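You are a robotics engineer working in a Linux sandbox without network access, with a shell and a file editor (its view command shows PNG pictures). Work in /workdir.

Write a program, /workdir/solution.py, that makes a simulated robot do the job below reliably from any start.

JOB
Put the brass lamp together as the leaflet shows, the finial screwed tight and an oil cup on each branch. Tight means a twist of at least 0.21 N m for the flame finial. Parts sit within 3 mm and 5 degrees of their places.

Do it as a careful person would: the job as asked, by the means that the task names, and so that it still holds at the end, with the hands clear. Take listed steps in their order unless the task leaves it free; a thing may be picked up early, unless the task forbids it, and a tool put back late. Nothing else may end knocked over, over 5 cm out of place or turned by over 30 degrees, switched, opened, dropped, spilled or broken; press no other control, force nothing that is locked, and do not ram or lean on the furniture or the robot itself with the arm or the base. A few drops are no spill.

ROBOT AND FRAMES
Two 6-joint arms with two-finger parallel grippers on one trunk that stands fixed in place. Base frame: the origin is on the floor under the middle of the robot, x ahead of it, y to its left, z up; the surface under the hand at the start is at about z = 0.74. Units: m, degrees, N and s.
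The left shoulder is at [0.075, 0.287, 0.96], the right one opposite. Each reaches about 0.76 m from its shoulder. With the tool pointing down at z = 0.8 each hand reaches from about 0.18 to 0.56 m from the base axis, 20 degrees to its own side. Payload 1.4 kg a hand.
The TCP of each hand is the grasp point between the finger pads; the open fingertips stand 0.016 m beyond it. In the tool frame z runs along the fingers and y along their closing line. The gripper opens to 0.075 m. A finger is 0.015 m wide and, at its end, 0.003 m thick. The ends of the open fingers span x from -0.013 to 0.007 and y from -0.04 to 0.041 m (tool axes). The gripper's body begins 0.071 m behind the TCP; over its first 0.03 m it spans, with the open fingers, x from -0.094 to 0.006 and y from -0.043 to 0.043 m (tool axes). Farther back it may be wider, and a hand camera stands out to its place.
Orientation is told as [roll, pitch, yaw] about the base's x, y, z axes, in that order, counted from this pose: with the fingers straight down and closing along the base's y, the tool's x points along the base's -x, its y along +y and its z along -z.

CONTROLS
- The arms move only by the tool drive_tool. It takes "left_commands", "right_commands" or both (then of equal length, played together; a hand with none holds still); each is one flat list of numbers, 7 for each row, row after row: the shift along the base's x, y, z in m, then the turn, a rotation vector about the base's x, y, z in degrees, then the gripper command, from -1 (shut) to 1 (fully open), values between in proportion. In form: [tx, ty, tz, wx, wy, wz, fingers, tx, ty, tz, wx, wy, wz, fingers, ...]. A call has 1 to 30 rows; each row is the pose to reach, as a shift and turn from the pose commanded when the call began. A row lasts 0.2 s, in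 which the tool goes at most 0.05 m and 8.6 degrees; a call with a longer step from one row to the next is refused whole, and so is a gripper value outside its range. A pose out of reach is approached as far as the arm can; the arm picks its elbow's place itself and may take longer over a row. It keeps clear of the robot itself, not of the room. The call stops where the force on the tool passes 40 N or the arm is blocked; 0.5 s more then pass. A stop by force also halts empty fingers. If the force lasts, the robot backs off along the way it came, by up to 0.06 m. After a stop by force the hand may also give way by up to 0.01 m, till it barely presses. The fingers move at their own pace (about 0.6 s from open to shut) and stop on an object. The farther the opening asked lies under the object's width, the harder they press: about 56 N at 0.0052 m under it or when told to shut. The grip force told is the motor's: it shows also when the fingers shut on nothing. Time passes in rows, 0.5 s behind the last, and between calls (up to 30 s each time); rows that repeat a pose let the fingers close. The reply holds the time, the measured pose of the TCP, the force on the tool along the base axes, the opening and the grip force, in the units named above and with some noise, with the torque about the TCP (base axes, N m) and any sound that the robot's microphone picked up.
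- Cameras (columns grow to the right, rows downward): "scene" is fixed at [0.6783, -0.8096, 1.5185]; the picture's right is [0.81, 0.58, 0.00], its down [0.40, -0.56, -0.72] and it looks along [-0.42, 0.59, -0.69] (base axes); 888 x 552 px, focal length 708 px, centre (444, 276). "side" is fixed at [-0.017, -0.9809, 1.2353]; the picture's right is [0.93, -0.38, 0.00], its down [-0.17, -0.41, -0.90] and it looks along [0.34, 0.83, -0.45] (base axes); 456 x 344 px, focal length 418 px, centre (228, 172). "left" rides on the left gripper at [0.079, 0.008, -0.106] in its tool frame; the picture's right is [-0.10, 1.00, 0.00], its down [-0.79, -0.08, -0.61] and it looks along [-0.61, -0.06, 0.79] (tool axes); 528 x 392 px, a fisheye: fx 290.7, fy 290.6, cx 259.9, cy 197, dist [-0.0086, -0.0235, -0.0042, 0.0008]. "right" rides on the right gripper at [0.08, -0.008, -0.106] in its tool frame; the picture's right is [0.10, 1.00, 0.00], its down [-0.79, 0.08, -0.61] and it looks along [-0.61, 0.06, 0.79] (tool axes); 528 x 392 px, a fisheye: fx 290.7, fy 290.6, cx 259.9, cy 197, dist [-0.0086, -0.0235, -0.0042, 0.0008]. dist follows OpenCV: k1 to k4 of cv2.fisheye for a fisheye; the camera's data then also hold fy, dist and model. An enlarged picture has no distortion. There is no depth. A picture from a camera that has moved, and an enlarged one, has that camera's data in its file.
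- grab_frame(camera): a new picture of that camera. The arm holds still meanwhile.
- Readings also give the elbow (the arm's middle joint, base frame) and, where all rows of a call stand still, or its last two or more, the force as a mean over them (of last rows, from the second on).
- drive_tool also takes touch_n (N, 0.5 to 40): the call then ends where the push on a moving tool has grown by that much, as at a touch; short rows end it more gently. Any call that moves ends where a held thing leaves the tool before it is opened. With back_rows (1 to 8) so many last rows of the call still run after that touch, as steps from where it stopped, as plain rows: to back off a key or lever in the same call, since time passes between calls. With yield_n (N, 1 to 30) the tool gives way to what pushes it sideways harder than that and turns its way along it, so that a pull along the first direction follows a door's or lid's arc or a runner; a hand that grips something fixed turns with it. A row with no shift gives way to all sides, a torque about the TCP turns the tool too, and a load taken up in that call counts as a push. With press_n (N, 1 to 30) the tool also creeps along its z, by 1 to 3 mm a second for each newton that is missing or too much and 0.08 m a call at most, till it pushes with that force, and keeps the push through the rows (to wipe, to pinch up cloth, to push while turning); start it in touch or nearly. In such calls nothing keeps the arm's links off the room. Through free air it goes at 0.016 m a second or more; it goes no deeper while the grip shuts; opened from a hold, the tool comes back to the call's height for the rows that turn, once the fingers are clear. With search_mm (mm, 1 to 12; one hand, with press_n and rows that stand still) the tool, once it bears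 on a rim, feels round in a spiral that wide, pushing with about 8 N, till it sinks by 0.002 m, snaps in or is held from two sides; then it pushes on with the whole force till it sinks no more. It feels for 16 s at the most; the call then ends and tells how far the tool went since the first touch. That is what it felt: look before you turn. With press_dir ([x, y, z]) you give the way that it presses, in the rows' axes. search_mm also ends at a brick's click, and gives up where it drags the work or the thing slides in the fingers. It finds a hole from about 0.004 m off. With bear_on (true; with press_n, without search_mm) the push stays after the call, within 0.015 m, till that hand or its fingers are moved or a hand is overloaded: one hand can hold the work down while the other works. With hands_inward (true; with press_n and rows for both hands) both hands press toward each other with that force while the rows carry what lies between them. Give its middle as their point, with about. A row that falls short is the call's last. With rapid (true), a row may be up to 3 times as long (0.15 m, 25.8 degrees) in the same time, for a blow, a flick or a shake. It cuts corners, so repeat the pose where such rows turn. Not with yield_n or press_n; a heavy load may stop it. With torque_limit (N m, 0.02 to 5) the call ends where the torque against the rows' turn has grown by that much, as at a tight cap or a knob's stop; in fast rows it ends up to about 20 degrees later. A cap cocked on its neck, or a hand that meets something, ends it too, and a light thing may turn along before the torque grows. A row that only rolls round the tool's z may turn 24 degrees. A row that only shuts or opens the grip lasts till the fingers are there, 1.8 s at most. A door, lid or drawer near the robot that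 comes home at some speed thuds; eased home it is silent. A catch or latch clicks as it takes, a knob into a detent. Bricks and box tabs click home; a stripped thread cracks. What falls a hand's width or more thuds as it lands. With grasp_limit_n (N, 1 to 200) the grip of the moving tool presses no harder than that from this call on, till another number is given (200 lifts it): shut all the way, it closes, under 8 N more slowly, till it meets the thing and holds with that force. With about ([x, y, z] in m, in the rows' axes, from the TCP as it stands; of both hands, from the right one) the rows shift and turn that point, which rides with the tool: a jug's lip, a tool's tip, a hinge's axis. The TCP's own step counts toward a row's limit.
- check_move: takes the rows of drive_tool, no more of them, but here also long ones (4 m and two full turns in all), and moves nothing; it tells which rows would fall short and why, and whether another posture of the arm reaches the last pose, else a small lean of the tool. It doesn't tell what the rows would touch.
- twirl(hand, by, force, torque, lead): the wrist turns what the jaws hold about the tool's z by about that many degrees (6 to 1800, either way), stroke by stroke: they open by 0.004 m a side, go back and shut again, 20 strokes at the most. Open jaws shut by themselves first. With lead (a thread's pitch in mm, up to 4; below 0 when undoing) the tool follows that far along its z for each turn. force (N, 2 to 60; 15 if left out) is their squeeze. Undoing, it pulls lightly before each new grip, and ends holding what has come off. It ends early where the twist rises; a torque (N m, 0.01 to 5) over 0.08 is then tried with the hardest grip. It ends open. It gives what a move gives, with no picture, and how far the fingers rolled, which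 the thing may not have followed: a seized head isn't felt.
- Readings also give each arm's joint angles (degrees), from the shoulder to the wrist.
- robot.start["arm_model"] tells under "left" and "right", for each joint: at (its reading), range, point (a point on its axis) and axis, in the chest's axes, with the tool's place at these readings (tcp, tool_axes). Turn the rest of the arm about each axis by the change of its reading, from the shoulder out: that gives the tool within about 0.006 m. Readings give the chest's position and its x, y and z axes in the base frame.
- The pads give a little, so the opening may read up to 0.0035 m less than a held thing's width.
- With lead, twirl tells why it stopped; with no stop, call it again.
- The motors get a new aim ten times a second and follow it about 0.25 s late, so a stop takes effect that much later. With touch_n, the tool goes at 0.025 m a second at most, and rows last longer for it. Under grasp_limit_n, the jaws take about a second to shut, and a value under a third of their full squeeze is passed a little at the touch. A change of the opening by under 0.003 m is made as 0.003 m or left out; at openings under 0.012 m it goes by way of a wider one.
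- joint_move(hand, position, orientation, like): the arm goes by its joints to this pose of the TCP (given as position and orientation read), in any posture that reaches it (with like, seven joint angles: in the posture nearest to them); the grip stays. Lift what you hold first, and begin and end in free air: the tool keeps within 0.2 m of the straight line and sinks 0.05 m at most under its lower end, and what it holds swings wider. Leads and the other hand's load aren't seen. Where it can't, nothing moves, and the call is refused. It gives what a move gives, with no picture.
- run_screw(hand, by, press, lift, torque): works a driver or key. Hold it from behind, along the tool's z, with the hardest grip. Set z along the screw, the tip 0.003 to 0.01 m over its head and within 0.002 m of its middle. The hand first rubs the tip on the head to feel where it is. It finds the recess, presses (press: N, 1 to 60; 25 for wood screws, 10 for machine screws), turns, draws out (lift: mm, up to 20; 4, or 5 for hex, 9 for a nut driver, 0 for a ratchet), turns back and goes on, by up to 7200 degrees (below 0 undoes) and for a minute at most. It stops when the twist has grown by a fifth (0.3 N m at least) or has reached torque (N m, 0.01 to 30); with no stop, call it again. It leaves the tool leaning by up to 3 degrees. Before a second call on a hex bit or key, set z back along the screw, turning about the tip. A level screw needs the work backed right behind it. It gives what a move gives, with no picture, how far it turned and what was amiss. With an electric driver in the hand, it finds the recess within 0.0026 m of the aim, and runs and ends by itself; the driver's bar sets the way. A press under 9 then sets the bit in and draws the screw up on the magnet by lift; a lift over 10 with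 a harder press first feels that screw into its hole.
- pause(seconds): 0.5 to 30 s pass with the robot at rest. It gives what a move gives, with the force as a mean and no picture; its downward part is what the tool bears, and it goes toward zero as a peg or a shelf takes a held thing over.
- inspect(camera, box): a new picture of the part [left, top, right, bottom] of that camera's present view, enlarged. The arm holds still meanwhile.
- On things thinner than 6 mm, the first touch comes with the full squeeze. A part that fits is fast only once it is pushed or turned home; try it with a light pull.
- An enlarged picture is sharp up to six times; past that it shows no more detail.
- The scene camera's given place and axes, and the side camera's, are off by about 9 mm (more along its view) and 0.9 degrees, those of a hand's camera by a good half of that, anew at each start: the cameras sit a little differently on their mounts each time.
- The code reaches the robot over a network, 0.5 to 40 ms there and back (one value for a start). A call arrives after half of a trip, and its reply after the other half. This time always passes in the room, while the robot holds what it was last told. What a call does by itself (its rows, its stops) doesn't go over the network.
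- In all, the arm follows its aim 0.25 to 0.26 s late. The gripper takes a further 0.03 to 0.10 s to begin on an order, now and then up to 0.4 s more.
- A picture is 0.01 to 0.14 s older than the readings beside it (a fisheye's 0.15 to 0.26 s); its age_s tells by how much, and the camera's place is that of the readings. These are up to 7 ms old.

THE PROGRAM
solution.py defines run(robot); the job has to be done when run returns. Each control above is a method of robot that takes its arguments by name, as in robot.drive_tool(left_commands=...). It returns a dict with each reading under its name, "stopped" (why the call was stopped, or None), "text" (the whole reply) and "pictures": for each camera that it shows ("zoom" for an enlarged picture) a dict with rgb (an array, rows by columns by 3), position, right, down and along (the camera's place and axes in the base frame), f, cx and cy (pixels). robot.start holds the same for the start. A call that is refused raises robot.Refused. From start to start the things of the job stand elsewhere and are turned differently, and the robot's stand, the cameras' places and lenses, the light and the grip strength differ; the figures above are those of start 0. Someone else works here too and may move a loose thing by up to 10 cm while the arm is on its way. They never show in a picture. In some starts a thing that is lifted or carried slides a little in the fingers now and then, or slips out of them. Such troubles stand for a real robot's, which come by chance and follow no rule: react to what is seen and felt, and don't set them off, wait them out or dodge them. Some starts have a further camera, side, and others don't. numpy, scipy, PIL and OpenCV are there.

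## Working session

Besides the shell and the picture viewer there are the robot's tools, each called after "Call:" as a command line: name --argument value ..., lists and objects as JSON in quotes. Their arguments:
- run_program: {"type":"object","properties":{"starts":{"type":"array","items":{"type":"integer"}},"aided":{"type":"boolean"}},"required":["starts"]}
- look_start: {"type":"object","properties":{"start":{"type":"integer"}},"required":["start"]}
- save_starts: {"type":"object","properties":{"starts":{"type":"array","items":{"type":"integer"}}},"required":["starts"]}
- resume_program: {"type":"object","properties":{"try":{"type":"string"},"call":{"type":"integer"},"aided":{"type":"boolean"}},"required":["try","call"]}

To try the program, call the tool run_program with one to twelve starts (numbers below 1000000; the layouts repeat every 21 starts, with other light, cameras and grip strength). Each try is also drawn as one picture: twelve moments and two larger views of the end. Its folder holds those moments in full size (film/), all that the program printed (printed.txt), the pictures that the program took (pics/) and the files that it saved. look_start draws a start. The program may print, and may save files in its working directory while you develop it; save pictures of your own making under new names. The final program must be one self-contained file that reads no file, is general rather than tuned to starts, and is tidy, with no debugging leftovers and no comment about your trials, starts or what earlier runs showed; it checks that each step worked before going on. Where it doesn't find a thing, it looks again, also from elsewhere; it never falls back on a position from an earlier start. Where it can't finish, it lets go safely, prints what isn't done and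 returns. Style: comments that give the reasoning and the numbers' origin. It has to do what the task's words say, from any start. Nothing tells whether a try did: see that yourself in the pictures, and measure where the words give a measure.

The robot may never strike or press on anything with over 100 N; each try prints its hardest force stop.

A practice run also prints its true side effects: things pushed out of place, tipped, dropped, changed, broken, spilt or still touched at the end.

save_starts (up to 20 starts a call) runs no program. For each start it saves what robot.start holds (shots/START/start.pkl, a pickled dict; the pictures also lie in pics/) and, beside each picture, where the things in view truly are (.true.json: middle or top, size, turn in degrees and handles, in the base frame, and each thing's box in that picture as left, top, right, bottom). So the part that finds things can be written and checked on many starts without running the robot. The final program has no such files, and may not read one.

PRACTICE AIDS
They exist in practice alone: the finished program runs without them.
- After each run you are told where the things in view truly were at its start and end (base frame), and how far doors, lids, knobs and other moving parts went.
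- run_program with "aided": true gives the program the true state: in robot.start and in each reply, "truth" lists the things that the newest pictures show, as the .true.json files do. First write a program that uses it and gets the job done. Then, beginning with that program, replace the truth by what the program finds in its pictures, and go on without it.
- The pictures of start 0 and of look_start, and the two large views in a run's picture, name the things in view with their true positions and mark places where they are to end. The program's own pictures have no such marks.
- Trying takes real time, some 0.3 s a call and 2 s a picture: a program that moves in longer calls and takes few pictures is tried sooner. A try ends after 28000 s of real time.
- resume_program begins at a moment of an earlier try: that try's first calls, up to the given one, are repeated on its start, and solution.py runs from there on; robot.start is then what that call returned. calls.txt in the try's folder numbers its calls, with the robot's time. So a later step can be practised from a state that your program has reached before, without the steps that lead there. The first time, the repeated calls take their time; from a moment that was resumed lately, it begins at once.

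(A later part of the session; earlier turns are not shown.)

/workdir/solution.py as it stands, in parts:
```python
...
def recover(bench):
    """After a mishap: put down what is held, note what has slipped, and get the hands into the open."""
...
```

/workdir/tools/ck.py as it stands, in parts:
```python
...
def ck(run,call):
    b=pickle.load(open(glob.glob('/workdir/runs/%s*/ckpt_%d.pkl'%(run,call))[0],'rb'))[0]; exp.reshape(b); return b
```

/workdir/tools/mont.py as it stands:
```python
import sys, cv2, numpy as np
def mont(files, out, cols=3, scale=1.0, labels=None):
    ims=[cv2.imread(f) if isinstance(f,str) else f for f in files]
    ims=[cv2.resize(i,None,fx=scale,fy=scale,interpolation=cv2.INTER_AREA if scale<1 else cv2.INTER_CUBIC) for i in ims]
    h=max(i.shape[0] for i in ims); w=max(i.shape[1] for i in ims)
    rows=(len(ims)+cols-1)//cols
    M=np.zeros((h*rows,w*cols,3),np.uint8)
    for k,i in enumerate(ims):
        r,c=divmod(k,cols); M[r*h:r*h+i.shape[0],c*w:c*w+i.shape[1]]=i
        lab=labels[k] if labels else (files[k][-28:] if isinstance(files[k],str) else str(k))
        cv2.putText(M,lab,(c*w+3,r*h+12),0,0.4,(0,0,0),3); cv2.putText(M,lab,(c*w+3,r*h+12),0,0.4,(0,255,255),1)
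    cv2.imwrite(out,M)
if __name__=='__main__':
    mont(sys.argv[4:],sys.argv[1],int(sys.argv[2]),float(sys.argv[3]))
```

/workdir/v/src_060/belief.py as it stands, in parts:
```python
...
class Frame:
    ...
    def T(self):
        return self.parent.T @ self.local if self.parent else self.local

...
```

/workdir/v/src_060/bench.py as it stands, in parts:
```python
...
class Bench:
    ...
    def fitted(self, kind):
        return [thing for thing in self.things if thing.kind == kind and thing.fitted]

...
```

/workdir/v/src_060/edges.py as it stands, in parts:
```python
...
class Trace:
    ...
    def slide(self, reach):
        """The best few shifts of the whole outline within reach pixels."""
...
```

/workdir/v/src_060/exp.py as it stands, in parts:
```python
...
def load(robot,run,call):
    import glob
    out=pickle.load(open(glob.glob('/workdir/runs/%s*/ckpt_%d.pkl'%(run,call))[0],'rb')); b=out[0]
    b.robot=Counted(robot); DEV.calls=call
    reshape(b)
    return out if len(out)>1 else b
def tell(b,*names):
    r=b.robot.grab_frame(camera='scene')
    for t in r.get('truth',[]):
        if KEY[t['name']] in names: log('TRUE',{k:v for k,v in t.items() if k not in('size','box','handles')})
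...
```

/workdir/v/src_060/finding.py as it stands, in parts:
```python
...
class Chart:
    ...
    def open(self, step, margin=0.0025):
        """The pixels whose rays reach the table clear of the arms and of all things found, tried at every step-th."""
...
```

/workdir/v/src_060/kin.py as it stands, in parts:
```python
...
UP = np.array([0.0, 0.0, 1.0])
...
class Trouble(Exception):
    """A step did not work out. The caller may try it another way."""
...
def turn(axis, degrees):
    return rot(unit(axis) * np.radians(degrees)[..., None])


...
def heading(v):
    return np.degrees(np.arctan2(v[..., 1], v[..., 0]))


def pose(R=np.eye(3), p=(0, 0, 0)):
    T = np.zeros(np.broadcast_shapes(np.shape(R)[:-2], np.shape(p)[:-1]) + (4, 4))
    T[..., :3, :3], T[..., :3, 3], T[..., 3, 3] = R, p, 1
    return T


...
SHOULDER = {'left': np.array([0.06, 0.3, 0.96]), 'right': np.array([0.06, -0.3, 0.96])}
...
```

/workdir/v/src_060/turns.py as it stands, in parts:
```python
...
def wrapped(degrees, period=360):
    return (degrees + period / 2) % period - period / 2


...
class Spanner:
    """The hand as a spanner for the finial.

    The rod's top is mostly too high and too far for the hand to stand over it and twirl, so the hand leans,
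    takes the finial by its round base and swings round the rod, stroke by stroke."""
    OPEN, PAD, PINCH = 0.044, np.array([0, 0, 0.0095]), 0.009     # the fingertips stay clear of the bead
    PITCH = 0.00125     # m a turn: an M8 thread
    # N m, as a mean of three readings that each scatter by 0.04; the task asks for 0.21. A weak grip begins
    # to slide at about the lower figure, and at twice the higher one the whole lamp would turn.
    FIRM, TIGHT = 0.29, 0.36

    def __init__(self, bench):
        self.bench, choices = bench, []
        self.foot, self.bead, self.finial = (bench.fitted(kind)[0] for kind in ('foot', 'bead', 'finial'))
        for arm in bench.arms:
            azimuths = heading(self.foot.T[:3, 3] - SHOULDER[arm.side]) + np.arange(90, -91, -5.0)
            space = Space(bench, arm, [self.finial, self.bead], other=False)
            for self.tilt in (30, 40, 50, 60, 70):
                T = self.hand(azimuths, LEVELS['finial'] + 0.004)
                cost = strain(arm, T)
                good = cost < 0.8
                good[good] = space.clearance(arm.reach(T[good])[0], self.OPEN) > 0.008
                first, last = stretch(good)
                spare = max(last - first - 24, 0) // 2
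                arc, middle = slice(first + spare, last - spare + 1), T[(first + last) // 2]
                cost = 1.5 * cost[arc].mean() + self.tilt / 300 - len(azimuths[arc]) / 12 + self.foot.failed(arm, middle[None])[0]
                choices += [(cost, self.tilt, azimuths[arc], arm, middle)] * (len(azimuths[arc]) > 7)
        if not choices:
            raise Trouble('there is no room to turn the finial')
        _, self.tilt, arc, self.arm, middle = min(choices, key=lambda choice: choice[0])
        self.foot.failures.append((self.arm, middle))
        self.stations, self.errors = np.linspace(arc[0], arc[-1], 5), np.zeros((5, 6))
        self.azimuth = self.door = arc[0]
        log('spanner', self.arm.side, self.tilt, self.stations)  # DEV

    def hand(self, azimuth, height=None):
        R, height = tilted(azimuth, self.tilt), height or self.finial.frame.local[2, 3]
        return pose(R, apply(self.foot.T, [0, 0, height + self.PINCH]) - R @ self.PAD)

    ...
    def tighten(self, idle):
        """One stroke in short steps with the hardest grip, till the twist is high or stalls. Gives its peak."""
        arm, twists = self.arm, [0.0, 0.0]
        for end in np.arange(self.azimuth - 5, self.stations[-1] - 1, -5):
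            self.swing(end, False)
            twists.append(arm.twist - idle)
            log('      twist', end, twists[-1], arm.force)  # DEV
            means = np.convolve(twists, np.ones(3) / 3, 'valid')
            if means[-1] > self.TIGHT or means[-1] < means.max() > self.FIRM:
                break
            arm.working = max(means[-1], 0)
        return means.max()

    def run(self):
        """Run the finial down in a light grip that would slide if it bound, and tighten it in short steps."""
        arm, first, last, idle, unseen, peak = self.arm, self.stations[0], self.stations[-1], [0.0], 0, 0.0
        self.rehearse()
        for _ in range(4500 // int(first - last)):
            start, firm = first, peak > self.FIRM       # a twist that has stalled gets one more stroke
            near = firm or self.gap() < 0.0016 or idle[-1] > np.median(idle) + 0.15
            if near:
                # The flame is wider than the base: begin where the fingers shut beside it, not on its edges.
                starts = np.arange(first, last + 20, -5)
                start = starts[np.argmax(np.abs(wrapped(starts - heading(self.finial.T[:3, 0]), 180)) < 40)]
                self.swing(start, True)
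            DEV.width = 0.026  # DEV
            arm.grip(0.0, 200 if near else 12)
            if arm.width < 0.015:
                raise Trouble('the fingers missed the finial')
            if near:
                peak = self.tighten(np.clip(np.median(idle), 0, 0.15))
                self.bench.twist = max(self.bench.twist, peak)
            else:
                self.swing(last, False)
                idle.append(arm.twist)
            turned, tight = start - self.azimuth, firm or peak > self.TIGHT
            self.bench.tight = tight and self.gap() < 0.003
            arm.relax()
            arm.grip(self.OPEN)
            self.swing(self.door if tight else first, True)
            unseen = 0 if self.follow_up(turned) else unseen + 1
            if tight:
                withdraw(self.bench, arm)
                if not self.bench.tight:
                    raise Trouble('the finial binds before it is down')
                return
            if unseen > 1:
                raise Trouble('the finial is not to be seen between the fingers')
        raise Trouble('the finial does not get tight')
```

```bash
cd /workdir; cat src/exp.py; cat tools/sol_full.py; sed -n 1,20p src/main.py; for r in 036_start111 034_start98 034_start105 039_start142 039_start137; do echo $r; ls runs/$r | grep -i ckpt | tr '\n' ' '; grep -E "spanner" runs/$r/log.txt | cut -c1-120; done; grep -n "twist\|tight" src/bench.py src/job.py
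```

```text
from main import *
import main, sys,os,pickle; sys.path.insert(0,'/workdir/tools')
from sim0 import true_pose, KEY
DEV.on=True
def alltruth(robot):
    seen={}; pics={}
    for c in ('scene','side','left','right'):
        try: r=robot.grab_frame(camera=c)
        except robot.Refused: continue
        pics.update(r['pictures'])
        for t in r.get('truth',[]): seen[tuple(t['centre'])]=t
    return list(seen.values()),dict(robot.start,pictures=pics)
def compare_truth(b,thing,truth):
    L=[true_pose(t) for t in truth]
    if not L or thing.kind in FIXTURES: return 'at %s %.0f'%(thing.T[:3,3]*100,heading(thing.T[:3,0]))
    k,T=min(L,key=lambda x:norm(apply(x[1],SHAPE[x[0]].centre)-thing.centre))
    per=1 if k in ROUND else SYMMETRY.get(k,360)
    d=(thing.centre-apply(T,SHAPE[k].centre))*1000; yaw=wrapped(heading(thing.T[:3,0])-heading(T[:3,0]),per)
    return '%s d %s yaw %.0f up %s true %s'%('ok' if k==thing.kind and norm(d)<30 else 'WRONG '+k,d,yaw,thing.T[2,:3],T[2,:3])
def found(b,thing,view): log('FOUND',thing.kind,view.name,compare_truth(b,thing,b.robot.last.get('truth',[])))
DEV.found=found
def keep(b,view,*more):
    if not DEV.dump: return
    import gzip
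    r=b.robot; b.robot=None; L=b.lenses; b.lenses=None; lens=[a.lens for a in b.arms]; lv=view.levels; view.levels=[]; rgb=view.rgb; view.rgb=cv2.imencode('.png',rgb)[1]
    for a in b.arms: a.lens=None
    for t in b.things: t.shape=t.shapes=None
    os.makedirs('keep',exist_ok=True); pickle.dump((b,view,r.last.get('truth',[]))+more,open('keep/%s%04d.pkl'%('z' if more else 'o',DEV.calls),'wb'))
    b.robot=r; b.lenses=L; view.levels=lv; view.rgb=rgb; reshape(b)
    for a,l in zip(b.arms,lens): a.lens=l
def reshape(b):
    b.glints=getattr(b,'glints',[]); b.twist=getattr(b,'twist',0.0)
    for t in b.things: t.propped=getattr(t,'propped',False)
    for a in b.arms: a.working=0.0; a.nudge(0); a.home=home_for(a.side,b.cameras['scene'].T[:3,3])
    for t in b.things: t.shape=SHAPE[t.kind]; t.shapes=[t.shape,SHAPE['rod']] if t.kind=='foot' else [t.shape]
def unkeep(f):
    out=pickle.load(open(f,'rb')); reshape(out[0]); out[1].rgb=cv2.imdecode(out[1].rgb,1); return out
DEV.keep=keep
def setup(robot):
    b=Bench(Counted(robot)); get_ready(b); return b
def audit(b):
    seen={}
    for c in b.cameras:
        for t in b.robot.grab_frame(camera=c).get('truth',[]): seen[tuple(t['centre'])]=t
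    for t in b.things: log('AUDIT',t.kind,'LOST' if t.lost else compare_truth(b,t,list(seen.values())))
def save(b,*more):
    r=b.robot; b.robot=None
    pickle.dump((b,)+more,open('ckpt_%d.pkl'%DEV.calls,'wb')); b.robot=r; log('CKPT')
def load(robot,run,call):
    import glob
    out=pickle.load(open(glob.glob('/workdir/runs/%s*/ckpt_%d.pkl'%(run,call))[0],'rb')); b=out[0]
    b.robot=Counted(robot); DEV.calls=call
    reshape(b)
    return out if len(out)>1 else b
def tell(b,*names):
    r=b.robot.grab_frame(camera='scene')
    for t in r.get('truth',[]):
        if KEY[t['name']] in names: log('TRUE',{k:v for k,v in t.items() if k not in('size','box','handles')})
DEV.save=save
def guarded(f):
    def run(robot):
        import traceback
        try: f(robot)
        except Exception: log('CRASH',traceback.format_exc()[-900:]); print('crash')
        import resource; log('END',time.process_time(),time.time()-DEV.t0,resource.getrusage(0).ru_maxrss>>10)
    return run
import os; os.environ['OMP_NUM_THREADS']=os.environ['OPENBLAS_NUM_THREADS']='1'
import sys; sys.path.insert(0,'/workdir/src')
from exp import *
cv2.setNumThreads(1)
@guarded
def run(robot):
    DEV.cap=2600
    try: main.run(Counted(robot))
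    finally: b=DEV.bench; log('LEFT',[s[0] for s in steps_left(b)]); audit(b)
from job import *


def run(robot):
    bench = Bench(robot)
    DEV.bench = bench  # DEV
    try:
        get_ready(bench)
        assemble(bench)
    except Trouble as trouble:
        print(f'Cannot go on: {trouble}.')
    left = [name for name, _ in steps_left(bench)]
    if left:
        recover(bench)
        print(f'Not done: {", ".join(left)}.')
    else:
        print(f'The lamp is together, and its finial is tight at {bench.twist:.2f} N m.')
036_start111
ckpt_1034.pkl ckpt_1086.pkl ckpt_1154.pkl ckpt_1195.pkl ckpt_120.pkl ckpt_1240.pkl ckpt_182.pkl ckpt_267.pkl ckpt_332.pkl ckpt_379.pkl ckpt_428.pkl ckpt_466.pkl ckpt_521.pkl ckpt_559.pkl ckpt_613.pkl ckpt_614.pkl ckpt_63.pkl ckpt_670.pkl ckpt_723.pkl ckpt_815.pkl  816 spanner right 30 [ 86.2  54.9  23.7  -7.6 -38.8]
034_start98
ckpt_1137.pkl ckpt_1178.pkl ckpt_1190.pkl ckpt_1245.pkl ckpt_128.pkl ckpt_1291.pkl ckpt_1318.pkl ckpt_1356.pkl ckpt_1420.pkl ckpt_193.pkl ckpt_282.pkl ckpt_364.pkl ckpt_418.pkl ckpt_466.pkl ckpt_512.pkl ckpt_548.pkl ckpt_576.pkl ckpt_627.pkl ckpt_628.pkl ckpt_65.pkl ckpt_682.pkl ckpt_740.pkl ckpt_787.pkl  788 spanner right 50 [101.9  70.6  39.4   8.1 -23.1]
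034_start105
ckpt_1104.pkl ckpt_1297.pkl ckpt_1339.pkl ckpt_1387.pkl ckpt_139.pkl ckpt_1751.pkl ckpt_1804.pkl ckpt_192.pkl ckpt_2003.pkl ckpt_2191.pkl ckpt_2218.pkl ckpt_2246.pkl ckpt_245.pkl ckpt_2455.pkl ckpt_2511.pkl ckpt_2540.pkl ckpt_303.pkl ckpt_352.pkl ckpt_405.pkl ckpt_422.pkl ckpt_516.pkl ckpt_548.pkl ckpt_574.pkl ckpt_62.pkl ckpt_765.pkl ckpt_766.pkl ckpt_826.pkl ckpt_874.pkl ckpt_889.pkl ckpt_908.pkl 1388 spanner left 50 [   4.4  -26.8  -58.1  -89.3 -120.6]
039_start142
ckpt_1144.pkl ckpt_1203.pkl ckpt_1259.pkl ckpt_1308.pkl ckpt_132.pkl ckpt_1356.pkl ckpt_203.pkl ckpt_271.pkl ckpt_331.pkl ckpt_389.pkl ckpt_446.pkl ckpt_464.pkl ckpt_513.pkl ckpt_552.pkl ckpt_575.pkl ckpt_63.pkl ckpt_630.pkl ckpt_632.pkl ckpt_701.pkl ckpt_773.pkl ckpt_823.pkl  825 spanner right 40 [ 85.8  54.6  23.3  -7.9 -39.2]
039_start137
ckpt_1284.pkl ckpt_1340.pkl ckpt_1384.pkl ckpt_1435.pkl ckpt_1488.pkl ckpt_154.pkl ckpt_220.pkl ckpt_384.pkl ckpt_451.pkl ckpt_504.pkl ckpt_590.pkl ckpt_608.pkl ckpt_659.pkl ckpt_696.pkl ckpt_732.pkl ckpt_789.pkl ckpt_791.pkl ckpt_80.pkl ckpt_851.pkl ckpt_908.pkl ckpt_956.pkl  958 spanner right 60 [100.1  68.9  37.6   6.4 -24.9]
src/bench.py:94:        self.aimed = self.tight = self.checked = False      # the steps of the job that add no part
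src/bench.py:95:        self.twist = 0.0        # N m: the most that the finial has taken
src/job.py:198:    """Turn the ring so that all four pins are in reach, as it will not turn once the finial is tight."""
src/job.py:283:        if kind == 'finial' and not bench.tight:
src/job.py:284:            steps.append(('tightening the finial', lambda bench: Spanner(bench).run()))
```

```bash
cd /workdir; sed -n '1,/^class Spanner/p' src/turns.py; sed -n '/^def strain/,/^$/p;/^def stretch/,/^$/p;/^def tilted/,/^$/p;/def failed/,/^$/p' src/*.py; python3 tools/tw.py 036_start111 034_start98 043 | cut -c1-60 | grep -A1 == | grep -v "^--" | paste - - | cut -c1-90
```

```text
from moves import *


# --- Turning things round the rod ----------------------------------------------------------------------------

def wrapped(degrees, period=360):
    return (degrees + period / 2) % period - period / 2


def stretch(good):
    """First and last place of the longest unbroken run of true values."""
    ends = np.flatnonzero(np.diff(np.r_[0, good, 0])).reshape(-1, 2)
    return ends[np.argmax(ends[:, 1] - ends[:, 0])] - [0, 1] if len(ends) else (0, 0)


LEAD = 4.5      # degrees that the hand goes round before it meets the branch: 5 mm at that radius


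def nudges(sign):
    """Tool poses, in a branch's axes, with the tips of the shut fingers 5 mm beside its lowest bend."""
    R = np.array([tilted(azimuth, tilt) @ turn(UP, roll) for azimuth in range(0, 360, 20)
                  for tilt in (8, 22, 35, 46, 55) for roll in (-80, -40, 0, 40, 80)])
    T, tree = pose(R, [0.047, -0.035 * sign, 0.0] - R @ [0, 0, 0.016]), cKDTree(SHAPE['branch'].skin())
    for _ in range(4):
        centres, radii = hand_balls(T, 0.0)
        T = shifted(T, np.outer((tree.query(centres, distance_upper_bound=0.04)[0] - radii).min(1) - 0.005, [0, sign, 0]))
    return T[np.abs(apply(T, [0, 0, 0.012])[:, 1] + 0.015 * sign) < 0.011]


def best_stroke(bench, ring, left):
    """The best way to push a branch round by that many degrees, or by some of them: arm, branch, pose, degrees."""
    branches, G = bench.fitted('branch'), nudges(np.sign(left))
    steps = np.linspace(0, left + LEAD * np.sign(left), int(abs(left) / 8) + 3)
    orbit = np.array([about(ring.T[:3, 3], R) for R in turn(UP, steps)])
    T = orbit @ (np.array([branch.T for branch in branches])[:, None] @ G)[:, :, None]
    best = np.inf, None
    for arm in bench.arms:
        first = strain(arm, standoff(T[:, :, 0], 0.04)) / 2 + [branch.failed(arm, G) for branch in branches]
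        worst = np.maximum.accumulate(strain(arm, T), -1) * 1.5
        # The branches go round with the hand, so they matter only at the start.
        usable, later = np.isfinite(first + worst[..., 1]), Space(bench, arm, branches, other=False)
        q = arm.reach(np.array([standoff(T[usable, 0], by) for by in (0, 0.018, 0.04)]))[0]
        first[usable] += crowding(Space(bench, arm, other=False).clearance(q, 0.0).min(0), 0.003)
        bound = np.where(np.abs(steps) < 2 * LEAD, np.inf, first[..., None] + worst + np.abs(steps - steps[-1]) / 20)

        def surcharge(i, j, k):
            way = T[i[:, None], j[:, None], (k[:, None] * np.linspace(0, 1, 5)).astype(int)]
            return crowding(later.clearance(arm.reach(way)[0], 0.0).min(1), 0.005)

        cost, place = cheapest(bound, surcharge, best[0])
        if place:
            best = cost, (arm, branches[place[0]], G[place[1]], steps[place[2]])
    if not best[1]:
        raise Trouble('no branch can be reached to turn the ring')
    return best[1]


def turn_ring(bench, degrees):
    """Turn the ring, which is loose on the rod till the finial is tight, by pushing a branch round."""
    ring = bench.fitted('ring')[0]
    goal = heading(ring.T[:3, 0]) + degrees
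    for _ in range(5):
        left = wrapped(goal - heading(ring.T[:3, 0]))
        if abs(left) < 8:
            return
        arm, branch, G, by = best_stroke(bench, ring, left)
        log('FORK', left, by, arm.side, G[:3, 2], heading(branch.T[:3, 0]))  # DEV
        branch.failures.append((arm, G))
        park(bench, bench.other(arm))
        arm.grip(0.0)
        travel(bench, arm, standoff(branch.T @ G, 0.04))
        compare(bench, whole(ring, branch), [arm.side])
        arm.settle(branch.T @ G, 0.002, 2)
        steps = np.r_[np.linspace(0, by, int(abs(by) / 6) + 2)[1:], by - LEAD * np.sign(by)]
        arm.follow([about(ring.T[:3, 3], R) @ branch.T @ G for R in turn(UP, steps)], 0.006)
        branch.failures.pop()
        ring.frame.local = ring.frame.local @ pose(turn(UP, steps[-1]))
        ring.frame.loosen(resting(0.0003, 4))
        for other in bench.fitted('branch'):
            other.frame.loosen(doubt(0.0003, 1.5))
        withdraw(bench, arm)
        if compare(bench, whole(ring, *bench.fitted('branch')), [arm.side, 'scene']).max() < 1:
            raise Trouble('the ring is not to be seen after turning')
        log('   ring', wrapped(goal - heading(ring.T[:3, 0])))  # DEV


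class Spanner:
def tilted(az, tilt, roll=0.0):
    """tool leaning by tilt, fingers pointing toward azimuth az; roll 0: camera under"""
    return turn(UP, az) @ turn([0, 1, 0], -tilt) @ turn(UP, roll) @ DOWN

    def failed(self, arm, grips):
        """A cost for the grips that are like one that has failed with this arm."""
        cost = np.zeros(len(grips))
        for who, G in self.failures:
            apart = norm(grips[:, :3, :3].reshape(-1, 9) - G[:3, :3].ravel()) + norm(grips[:, :3, 3] - G[:3, 3]) / 0.03
            cost += (who is arm) * 1.2 * np.exp(-apart / 0.6)
        return cost

def strain(arm, T):
    """Cost of tool poses that come near the end of a joint or of the reach; infinite beyond."""
    q, room = arm.reach(T)
    folded = np.maximum(np.abs(q[..., 4] - 90) - 55, 0) / 15    # wrist nearly locked: it swings wide for little
    return np.where(room > 1, 4 / np.maximum(room, 1) + folded, np.inf)

def tilted(azimuth, tilt):
    """The tool leaning by tilt from straight down, its fingers toward azimuth and its camera underneath."""
    return turn(UP, azimuth) @ turn([0, -1, 0], tilt) @ DOWN

def stretch(good):
    """First and last place of the longest unbroken run of true values."""
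    ends = np.flatnonzero(np.diff(np.r_[0, good, 0])).reshape(-1, 2)
    return ends[np.argmax(ends[:, 1] - ends[:, 0])] - [0, 1] if len(ends) else (0, 0)

== 034_start98	788 right 50 [101.9 70.6 39.4 8.1 -23.1] | 7.43 6.93 6.51 6.
== 036_start111	816 right 30 [ 86.2 54.9 23.7 -7.6 -38.8] | 8.21 7.75 7.46 7
== 043_start157	878 right 40 [ 95. 63.8 32.5 1.3 -30. ] | 7.65 6.84 6.3 5.89
== 043_start158	821 right 60 [100. 68.7 37.5 6.2 -25. ] | 7.47 7.13 6.69 6.2
== 043_start159	
== 043_start160	
== 043_start161	939 right 40 [ 96.8 66.8 36.8 6.8 -23.2] | 7.56 7.05 6.66 6.
== 043_start162	1094 left 50 [ 31.2 -0. -31.3 -62.5 -93.8] | 7.3 6.82 6.44 5
== 043_start163	829 right 40 [ 85.7 55.7 25.7 -4.3 -34.3] | 7.02 6.61 6.24 5
== 043_start164	909 left 60 [ 28.1 -3.2 -34.4 -65.7 -96.9] | 7.0 6.57 6.13 5
== 043_start165	1536 left 50 [ 34.8 3.6 -27.7 -58.9 -90.2] | 7.39 6.85 6.43 
== 043_start166	887 right 40 [ 61.7 31.7 1.7 -28.3 -58.3] | 7.44 6.98 6.56 6
== 043_start167	1052 left 60 [ 19.9 -11.3 -42.6 -73.8 -105.1] | 7.13 6.92  !
== 043_start168	874 left 50 [ 4.5 -26.8 -58. -89.3 -120.5] | 7.46 7.12 6.61 
```

```bash
cd /workdir; tools/ed <<'E'
sub('turns.py',
("""    takes the finial by its round base and swings round the rod, stroke by stroke.\"\"\"
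    OPEN, PAD, PINCH = 0.044, np.array([0, 0, 0.0095]), 0.009     # the fingertips stay clear of the bead
""","""    takes the finial by its round base and swings round the rod, stroke by stroke.

    flat: for one last stroke with the faces of the flame between the fingers, where no grip can slide.\"\"\"
    OPEN, PAD = 0.044, np.array([0, 0, 0.0095])
"""),
("""    def __init__(self, bench):
        self.bench, choices = bench, []
        self.foot, self.bead, self.finial = (bench.fitted(kind)[0] for kind in ('foot', 'bead', 'finial'))
        for arm in bench.arms:
            azimuths = heading(self.foot.T[:3, 3] - SHOULDER[arm.side]) + np.arange(90, -91, -5.0)
""","""    def __init__(self, bench, flat=False):
        self.bench, self.flat, choices = bench, flat, []
        self.pinch = 0.033 if flat else 0.009       # the fingertips stay clear of the flame's neck, or of the bead
        self.foot, self.bead, self.finial = (bench.fitted(kind)[0] for kind in ('foot', 'bead', 'finial'))
        for arm in bench.arms:
            azimuths = heading(self.foot.T[:3, 3] - SHOULDER[arm.side]) + np.arange(90, -91, -5.0)
            if flat:
                azimuths = azimuths[15] + wrapped(heading(self.finial.T[:3, 0]) - azimuths[15], 180) - np.arange(0, 40, 5)
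"""),
("height + self.PINCH]","height + self.pinch]"),
("""            if means[-1] > self.TIGHT or means[-1] < means.max() > self.FIRM:""",
 """            if means[-1] > self.TIGHT or means[-1] < means.max() > self.FIRM and not self.flat:"""),
("""        arm, first, last, idle, unseen, peak = self.arm, self.stations[0], self.stations[-1], [0.0], 0, 0.0
""","""        arm, first, last, unseen, peak = self.arm, self.stations[0], self.stations[-1], 0, self.bench.twist * self.flat
        idle = [0.05 * self.flat]       # the joints' friction in the twist: what is usual, if no free stroke will tell
"""),
("""            DEV.width = 0.026  # DEV""","""            DEV.width = 0.005 if self.flat else 0.026  # DEV"""),
("""            if arm.width < 0.015:""","""            if arm.width < (0.0015 if self.flat else 0.015):"""),
("""        raise Trouble('the finial does not get tight')
""","""        raise Trouble('the finial does not get tight')


def screw_down(bench):
    Spanner(bench).run()
    if bench.twist < Spanner.TIGHT:     # the grip slid: it is tight by the reading, but with little to spare
        Spanner(bench, flat=True).run()
"""))
sub('job.py',("lambda bench: Spanner(bench).run()))","screw_down))"))
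E
cd tools; cat > flat1.py <<'E'
from ck import *
from job import *
import glob,re
DEV.on=False
for d in sorted(glob.glob('/workdir/runs/043_start*')+glob.glob('/workdir/runs/039_start*')+glob.glob('/workdir/runs/036_start*')):
    L=open(d+'/log.txt').read().split('\n'); k=[i for i,l in enumerate(L) if ' stroke ' in l and 'right' not in l and 'left' not in l]
    c=[l.split()[0] for l in L[k[-1]:] if 'CKPT' in l] if k else []
    if not c: continue
    b=ck(d.split('/')[-1],int(c[0])); f=b.fitted('finial')
    if not f: continue
    f=f[0]; out=''; h0=heading(f.T[:3,0]); L0=f.frame.local.copy()
    for a in range(0,180,10):
        f.frame.local=L0@pose(turn(UP,a))
        try: s=Spanner(b,True); out+=s.arm.side[0]+str(s.tilt//10)+' '
        except Trouble: out+='.. '
    print(d[-12:],int(d.split('start')[1])%21,c[0],'%.2f'%b.twist,out,flush=True)
E
cat ck.py; timeout 550 python3 flat1.py
```

```text
from sim0 import *
import exp, glob, warnings; warnings.simplefilter('ignore')
DEV.on=False
def ck(run,call):
    b=pickle.load(open(glob.glob('/workdir/runs/%s*/ckpt_%d.pkl'%(run,call))[0],'rb'))[0]; exp.reshape(b); return b
036_start106 1 1098 0.00 l4 l7 l3 l7 l3 r6 r5 l6 r7 r4 r7 r5 r7 r6 .. l6 l4 l7 
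036_start107 2 1236 0.00 r5 r7 r4 r7 r5 r7 .. l5 l3 l7 l3 l7 l3 l7 l3 r6 l5 l5 
036_start108 3 1236 0.00 r4 r6 r3 l5 l7 l4 l7 l4 l7 r4 r5 l5 r3 r7 r3 r7 r3 r7 
036_start110 5 1433 0.00 r6 r7 r6 r7 .. .. .. l5 l7 l4 l7 l3 l7 l4 r7 l6 l5 r5 
036_start111 6 1034 0.00 l5 l7 l4 r5 r3 l6 r7 r3 r7 r3 r7 r3 r6 r3 r5 l6 l7 l5 
036_start112 7 1110 0.00 l5 r6 l3 r4 r7 r4 r7 r3 r7 r4 r6 r6 l5 l3 l7 l3 l7 l3 
036_start113 8 1220 0.00 l6 l5 l7 l4 l7 l4 r5 r6 l6 r3 r7 r3 r7 r4 r7 r5 r6 .. 
036_start115 10 1199 0.00 r6 r3 r7 r3 r7 r4 r6 .. l6 l5 l7 l4 l7 l4 r5 l7 l6 r3 
036_start116 11 1249 0.00 r5 r7 r3 r7 r4 r7 r4 r6 l5 l3 l7 l3 l7 l3 l7 l3 r6 l6 
036_start117 12 1131 0.00 r5 l5 r3 r7 r3 r7 r4 r6 r4 l5 l3 l7 l3 l7 l3 l7 r6 l3 
036_start118 13 1128 0.00 l5 l7 l4 l7 l4 r5 r3 r7 r3 r7 r3 r7 r3 r7 r4 r5 .. l6 
036_start124 19 1091 0.00 r3 r7 r3 r7 r3 r5 r3 .. .. .. .. .. l7 r5 r3 r6 r7 r3 
039_start133 7 1217 0.00 l6 l3 r6 r4 l5 r7 r4 r7 r4 r7 r4 r6 l5 l3 l7 l3 l7 l3 
039_start134 8 1206 0.00 r4 r7 r4 r7 r4 r6 .. l6 l5 l7 l4 l7 l4 r6 l7 r4 r7 r3 
039_start135 9 1116 0.00 l5 l3 l7 r3 r5 l5 r3 r6 r3 r7 r3 r7 r3 r6 l5 r3 l7 r3 
039_start136 10 1165 0.00 r6 r3 r7 r4 r6 r5 .. l6 l5 l7 l4 l7 l4 r5 l7 r7 r3 r7 
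039_start137 11 1284 0.00 l4 l7 r5 l3 r7 r4 r7 r3 r7 r4 r6 r6 l5 l3 l7 l3 l7 l3 
039_start138 12 1161 0.00 r4 r7 r3 r7 r4 r6 l5 l3 l7 l3 l7 l3 l7 l3 r5 l6 r7 r3 
039_start139 13 1453 0.00 .. l6 l5 l7 l4 l7 l4 r5 r4 l6 r7 r3 r7 r3 r7 r3 r6 r4 
039_start140 14 1181 0.00 l3 l7 l3 l7 r5 r3 r7 r3 r7 r3 r7 r3 r7 r4 l5 l6 l3 l7 
039_start141 15 1267 0.00 l4 r5 l6 r7 r4 r7 r4 r7 r5 r6 l5 l3 l7 l3 l7 l3 l7 l3 
039_start142 16 1144 0.00 r3 r7 r3 r6 r3 .. l6 l5 l7 l4 l7 l5 r5 r3 l7 r7 r3 r7 
039_start143 17 1219 0.00 l4 l7 r6 l5 r5 r7 r4 r7 r5 r7 r6 .. .. l6 l5 l7 l4 l7 
039_start144 18 1620 0.00 r5 r7 r4 r7 r5 r6 .. .. l5 l7 l3 l7 l3 l7 l3 r6 l6 l5 
043_start157 10 1285 0.39 r5 r7 r3 r7 r4 r6 r5 .. l6 l5 l7 l4 l7 l4 r5 l7 l6 r3 
043_start158 11 1206 0.39 l4 l7 l3 l7 r5 r7 l5 r4 r7 r3 r7 r4 r6 r6 l5 l3 l7 l3 
043_start161 14 1255 0.53 l5 l3 l7 l3 l7 l3 r5 r3 r7 r3 r7 r3 r7 r3 r6 r4 l5 l3 
043_start162 15 1460 0.39 l3 l7 l3 r6 r5 l5 r7 r4 r7 r4 r7 r5 l5 l3 l6 l7 l3 l7 
043_start163 16 1249 0.42 r3 r7 r3 r6 r3 .. l6 l5 l7 l4 l7 l5 r5 r3 l6 r7 r3 r7 
043_start164 17 1321 0.38 r5 r7 r4 r7 r5 r7 r6 .. .. l6 l5 l7 l4 l7 l4 l7 r6 l5 
043_start165 18 1934 0.46 l4 l7 l3 l7 r6 r5 l6 r7 r4 r7 r5 r7 .. .. l6 l4 l7 l3 
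043_start166 19 1189 0.40 r3 r7 r3 r7 r3 r6 r3 r5 r3 .. .. .. .. .. l7 r5 r3 r7 
043_start167 20 1466 0.46 r5 .. l6 l5 l7 l4 l7 l4 r6 r4 l6 r7 r3 r7 r3 r7 r3 r7 
043_start168 0 1198 0.37 l3 l7 l3 r3 r5 l6 r3 r6 r3 r6 r3 r7 r3 l5 l3 r5 l7 l5 
```

```bash
cd /workdir; cat > tools/sol_flat.py <<'E'
import os; os.environ['OMP_NUM_THREADS']=os.environ['OPENBLAS_NUM_THREADS']='1'
import sys; sys.path.insert(0,'/workdir/src')
from exp import *
cv2.setNumThreads(1)
AT={111:('036',1034),98:('034',1137),168:('043',1198),157:('043',1285),142:('039',1144),164:('043',1321)}
@guarded
def run(robot):
    s=int(os.getcwd().split('start')[-1].split('_')[0]); DEV.cap=2600
    b=load(robot,'%s_start%d'%(AT[s][0],s),AT[s][1]); b.twist=0.3
    tell(b,'finial','foot')
    for _ in range(2):
        try: Spanner(b,flat=True).run()
        except Trouble as e: log('TROUBLE',e); recover(b)
        log('RESULT',b.twist,b.tight); tell(b,'finial','foot')
        if b.twist>0.31: break
E
cp tools/sol_flat.py solution.py
```

```text
(no output)
```

Call:
resume_program --try "036_start111" --call 1034 --aided true

```text
start 111: the program ran to its end; ended at 1207 s after 46 calls; force stops 0; side effects: none; picture: runs/061_start111/film.png
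truly, at the start (base frame, m): lamp foot middle [0.45, -0.11, 0.849], turned -90.0 degrees; drip dish middle [0.611, 0.067, 0.75], turned -108.0 degrees; stout lamp stem middle [0.459, 0.131, 0.76], turned 8.0 degrees; branch ring middle [0.434, 0.024, 0.749], turned 163.0 degrees; slim lamp stem middle [0.32, -0.113, 0.765], turned 141.0 degrees; star oil bowl middle [0.612, 0.201, 0.753], turned 96.0 degrees; lamp bead middle [0.383, 0.299, 0.747], turned -9.0 degrees; lamp branch middle [0.415, -0.444, 0.753], turned -96.0 degrees; small oil cup middle [0.324, -0.256, 0.754], turned -5.0 degrees; lamp branch middle [0.631, -0.234, 0.748], turned -163.0 degrees; small oil cup middle [0.354, -0.333, 0.754], turned 67.0 degrees; lamp branch middle [0.335, -0.48, 0.748], turned 72.0 degrees; small oil cup middle [0.4, -0.254, 0.754], turned -13.0 degrees; lamp branch middle [0.668, -0.344, 0.748], turned 91.0 degrees; small oil cup middle [0.592, -0.168, 0.754], turned 173.0 degrees; flame finial middle [0.598, -0.049, 0.749], turned -118.0 degrees
truly, at the end (base frame, m): lamp foot middle [0.45, -0.11, 0.849], turned -90.0 degrees; drip dish middle [0.45, -0.109, 0.79], turned -127.0 degrees; stout lamp stem middle [0.45, -0.109, 0.82], turned -62.0 degrees; branch ring middle [0.45, -0.109, 0.849], turned 178.0 degrees; slim lamp stem middle [0.45, -0.109, 0.883], turned 168.0 degrees; star oil bowl middle [0.45, -0.109, 0.921], turned 56.0 degrees; lamp bead middle [0.45, -0.109, 0.941], turned 6.0 degrees; lamp branch middle [0.449, -0.16, 0.864], turned -92.0 degrees; small oil cup middle [0.324, -0.256, 0.754], turned -5.0 degrees; lamp branch middle [0.399, -0.107, 0.864], turned 178.0 degrees; small oil cup middle [0.354, -0.333, 0.754], turned 67.0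 degrees; lamp branch middle [0.452, -0.058, 0.864], turned 88.0 degrees; small oil cup middle [0.4, -0.254, 0.754], turned -13.0 degrees; lamp branch middle [0.501, -0.11, 0.864], turned -2.0 degrees; small oil cup middle [0.592, -0.168, 0.754], turned 173.0 degrees; flame finial middle [0.45, -0.11, 0.978], turned 34.0 degrees
```

```bash
cd /workdir; ls runs | tail -3; grep -v "fit#" runs/061_start111/log.txt | cut -c1-190; grep -E "stroke |twist" runs/036_start111/log.txt | tail -32 | cut -c1-90; cmp solution.py tools/sol_flat.py && echo "solution.py is the test driver"
```

```text
060_start203
060_start204
061_start111
1035 TRUE {'name': 'lamp foot', 'centre': [0.45, -0.11, 0.849], 'yaw': -90.0, 'tilt': 0, 'foot_top_z': [0.74, 0.959]}
1035 TRUE {'name': 'flame finial', 'centre': [0.45, -0.11, 0.978], 'yaw': 35.0, 'tilt': 0, 'foot_top_z': [0.948, 1.008]}
1035 spanner left 50 [-40.2 -49.  -57.7 -66.5 -75.2]
1063       twist -45.22 0.32 [-0.3 -2.5 -0.3]
1065       twist -50.22 0.22 [ 1.1 -2.4 -0.2]
1067       twist -55.22 0.27 [-0.1 -1.3 -0.3]
1069       twist -60.22 0.48 [-0.9 -1.3  0. ]
1071       twist -65.22 0.46 [ 0.  -1.8 -0.1]
1077    stroke 25.0 1 0.48 6.04
1079 RESULT 0.4 True
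1080 TRUE {'name': 'lamp foot', 'centre': [0.45, -0.11, 0.849], 'yaw': -90.0, 'tilt': 0, 'foot_top_z': [0.74, 0.959]}
1080 TRUE {'name': 'flame finial', 'centre': [0.45, -0.11, 0.978], 'yaw': 34.0, 'tilt': 0, 'foot_top_z': [0.948, 1.008]}
1080 END 4.03 1517.36 141
 853    stroke 125.0 1 8.21 -11.63
 862    stroke 125.0 1 7.75 -141.1
 871    stroke 125.0 1 7.46 103.23
 880    stroke 125.0 1 7.07 -12.17
 889    stroke 125.0 1 6.71 -142.31
 898    stroke 125.0 1 6.28 99.87
 907    stroke 125.0 1 5.98 -18.66
 916    stroke 125.0 1 5.69 -142.68
 925    stroke 125.0 1 5.2 100.67
 934    stroke 125.0 1 5.03 -17.55
 943    stroke 125.0 1 4.57 -142.16
 952    stroke 125.0 1 3.95 94.39
 961    stroke 125.0 1 3.47 -24.17
 970    stroke 125.0 1 3.05 -135.98
 979    stroke 125.0 1 2.84 98.78
 988    stroke 125.0 1 2.25 -15.57
 997    stroke 125.0 1 2.09 -136.46
1006    stroke 125.0 1 1.71 98.1
1015    stroke 125.0 1 1.34 -16.9
1020       twist 16.2 0.35 [ 0.2 -2.9 -1.4]
1022       twist 11.2 0.36 [-0.1 -2.5  0.5]
1024       twist 6.2 0.31 [-0.3 -2.1 -1.9]
1026       twist 1.2 0.31 [-0.2 -1.8 -0.6]
1032    stroke 20.0 1 1.07 -40.22
solution.py is the test driver
```

```bash
cd /workdir; cp v/built_060.py solution.py; ls runs/061_start111/pics | grep png | tr '\n' ' '; sed -n '/def true_pose/,/^$/p' tools/sim0.py; grep "fit#" runs/061_start111/log.txt | cut -c1-120; python3 tools/mont.py v/m.png 4 0.6 $(ls runs/061_start111/pics/*zoom.png | sort -V | tail -8)
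```

```text
1095_scene.png 1101_zoom.png 1104_zoom.png 1107_zoom.png 1110_zoom.png 1113_zoom.png 1116_zoom.png 1119_zoom.png 1137_zoom.png 1140_scene.png def true_pose(t):
    k=KEY[t['name']]; R=turn(UP,t['yaw']+54*(k in('cup','bowl')))
    if k=='branch': R=R@(turn([1,0,0],90)@turn(UP,3.4)@turn([0,1,0],0)@turn(UP,-3.4) if t['tilt']>60 else turn([0,1,0],t['tilt']*(-1 if t['tilt']<10 else 1)))
    if k=='branch' and t['tilt']>60: R=R@turn(UP,3.4)
    if k=='finial': R=R@turn([1,0,0],t['tilt'])
    return k,pose(R,np.array(t['centre'])-R@BOX[k])
class Fake:
    def __init__(self,s): self.start=pickle.load(open(f'/workdir/shots/{s}/start.pkl','rb'))
def truth(s):
    seen={}
    for c in ('scene','side','left','right'):
        try:
            for t in json.load(open(f'/workdir/shots/{s}/pics/000_{c}.true.json'))['things']: seen[tuple(t['centre'])]=t
        except FileNotFoundError: pass
    return list(seen.values())
def fake(s):
    b=Bench(Fake(s))
    for t in truth(s):
        k,T=true_pose(t); b.things.append(Thing(b,k,T,doubt(.001,1))); b.things[-1].lost=False
    return b
1041    fit#1 left bead q 1.00 sur 2 share 0.34 [-0.8 -1.   1.3] 
1041    fit#2 left finial q 0.63 sur 1 share 1.00 [-0.  -0.5 -0.5] 
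1041    fit#3 left finial+ q 0.58 sur 1 share 0.94 [-0.2 -0.4 -1. ] REJECTED
1041    fit#4 left finial+ q 0.82 sur 7 share 1.00 [ 0.2 -2.8 -0.3] 
1044    fit#5 left bead q 0.95 sur 0 share 0.38 [0.5 0.8 0.1] 
1044    fit#6 left finial q 0.88 sur 2 share 1.00 [-0.3 -0.8 -0.5] 
1047    fit#7 left bead q 0.92 sur 0 share 0.38 [-0.   0.5  0. ] 
1047    fit#8 left finial q 0.87 sur 2 share 1.00 [-0.7 -0.2  0.1] 
1050    fit#9 left bead q 0.87 sur 1 share 0.38 [0.5 0.6 0.5] 
1050    fit#10 left finial q 0.77 sur 2 share 1.00 [-0.5 -0.6 -0.3] 
1053    fit#11 left bead q 0.91 sur 1 share 0.38 [0.4 0.7 0.2] 
1053    fit#12 left finial q 0.66 sur 0 share 1.00 [ 0.1 -0.4 -0.1] 
1053    fit#13 left finial+ q 0.67 sur 0 share 1.00 [ 0.2 -0.5 -0.1] REJECTED
1053    fit#14 left finial+ q 0.88 sur 7 share 1.00 [ 1. -2.  0.] 
1056    fit#15 left bead q 0.93 sur 2 share 0.41 [-0.5  1.6 -0.4] 
1056    fit#16 left finial q 0.78 sur 1 share 1.00 [ 0.  -0.6 -0.3] 
1059    fit#17 left bead q 0.94 sur 1 share 0.40 [0.3 0.9 0.3] 
1059    fit#18 left finial q 0.70 sur 0 share 1.00 [ 0.1 -0.2 -0.1] 
1059    fit#19 left finial+ q 0.70 sur 1 share 1.00 [ 0.9 -0.9  0.2] 
1059    fit#20 left finial+ q 0.87 sur 6 share 0.86 [ 3.2 -3.1 -0.7] 
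1077    fit#21 left bead q 0.87 sur 1 share 0.41 [-2.7  0.1  0.4] 
1077    fit#22 left finial q 0.97 sur 1 share 1.00 [-0.2  0.3  0.4] 
```

View /workdir/v/m.png

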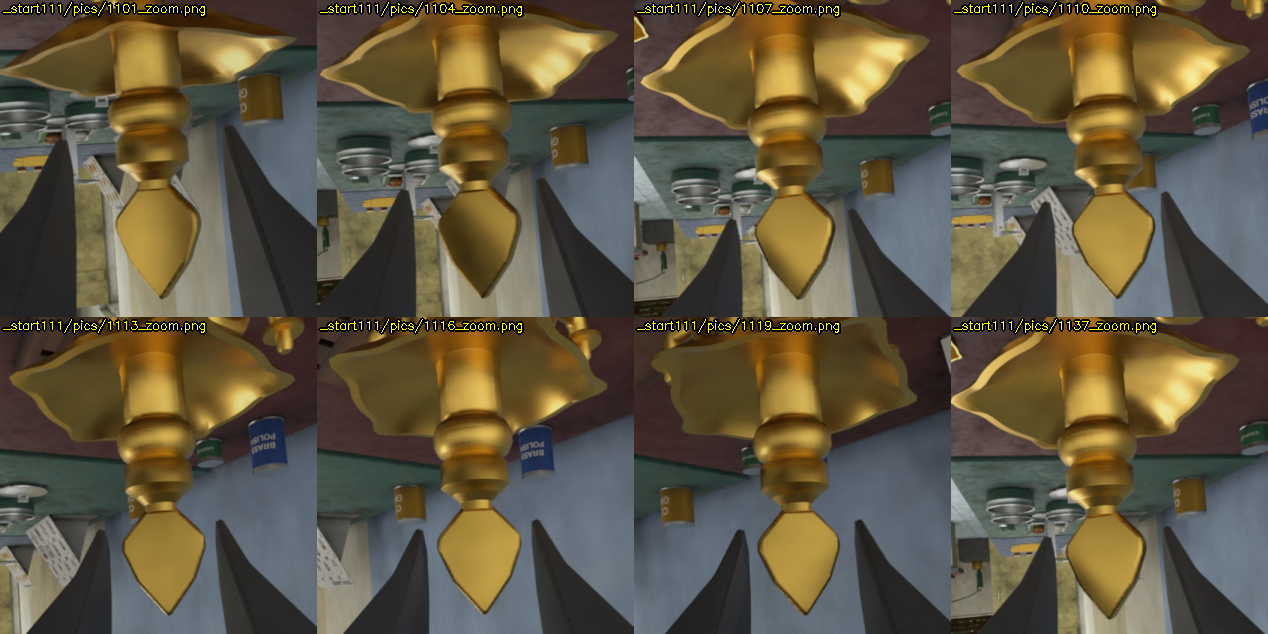

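```bash
cd /workdir; cp src/turns.py v/turns_flat.py; cp v/src_060/turns.py v/src_060/job.py src/; tools/ed <<'E'
sub('turns.py',
("""            turned, tight = start - self.azimuth, firm or peak > self.TIGHT
""","""            turned, tight = start - self.azimuth, peak > (self.FIRM - 0.03 if firm else self.TIGHT)
"""),
("""# a twist that has stalled gets one more stroke""","""# a twist that has stalled must be borne out by one more stroke"""))
E
diff -r src v/src_060 -x __pycache__; python3 tools/build.py; python3 tools/names.py; python3 tools/unused.py v/built.py; awk 'length>130' v/built.py; cp v/built.py solution.py; cp v/built.py v/built_062.py; python3 -c "import ast;ast.parse(open('solution.py').read())"
```

```text
diff -r -x __pycache__ src/turns.py v/src_060/turns.py
194c194
<             start, firm = first, peak > self.FIRM       # a twist that has stalled must be borne out by one more stroke
---
>             start, firm = first, peak > self.FIRM       # a twist that has stalled gets one more stroke
211c211
<             turned, tight = start - self.azimuth, peak > (self.FIRM - 0.03 if firm else self.TIGHT)
---
>             turned, tight = start - self.azimuth, firm or peak > self.TIGHT
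3169 lines; longest 130
never read: ['_', '__init__', 'paper']
bound {'pad'}
surcharge {'pad'}
dups []
long []
```

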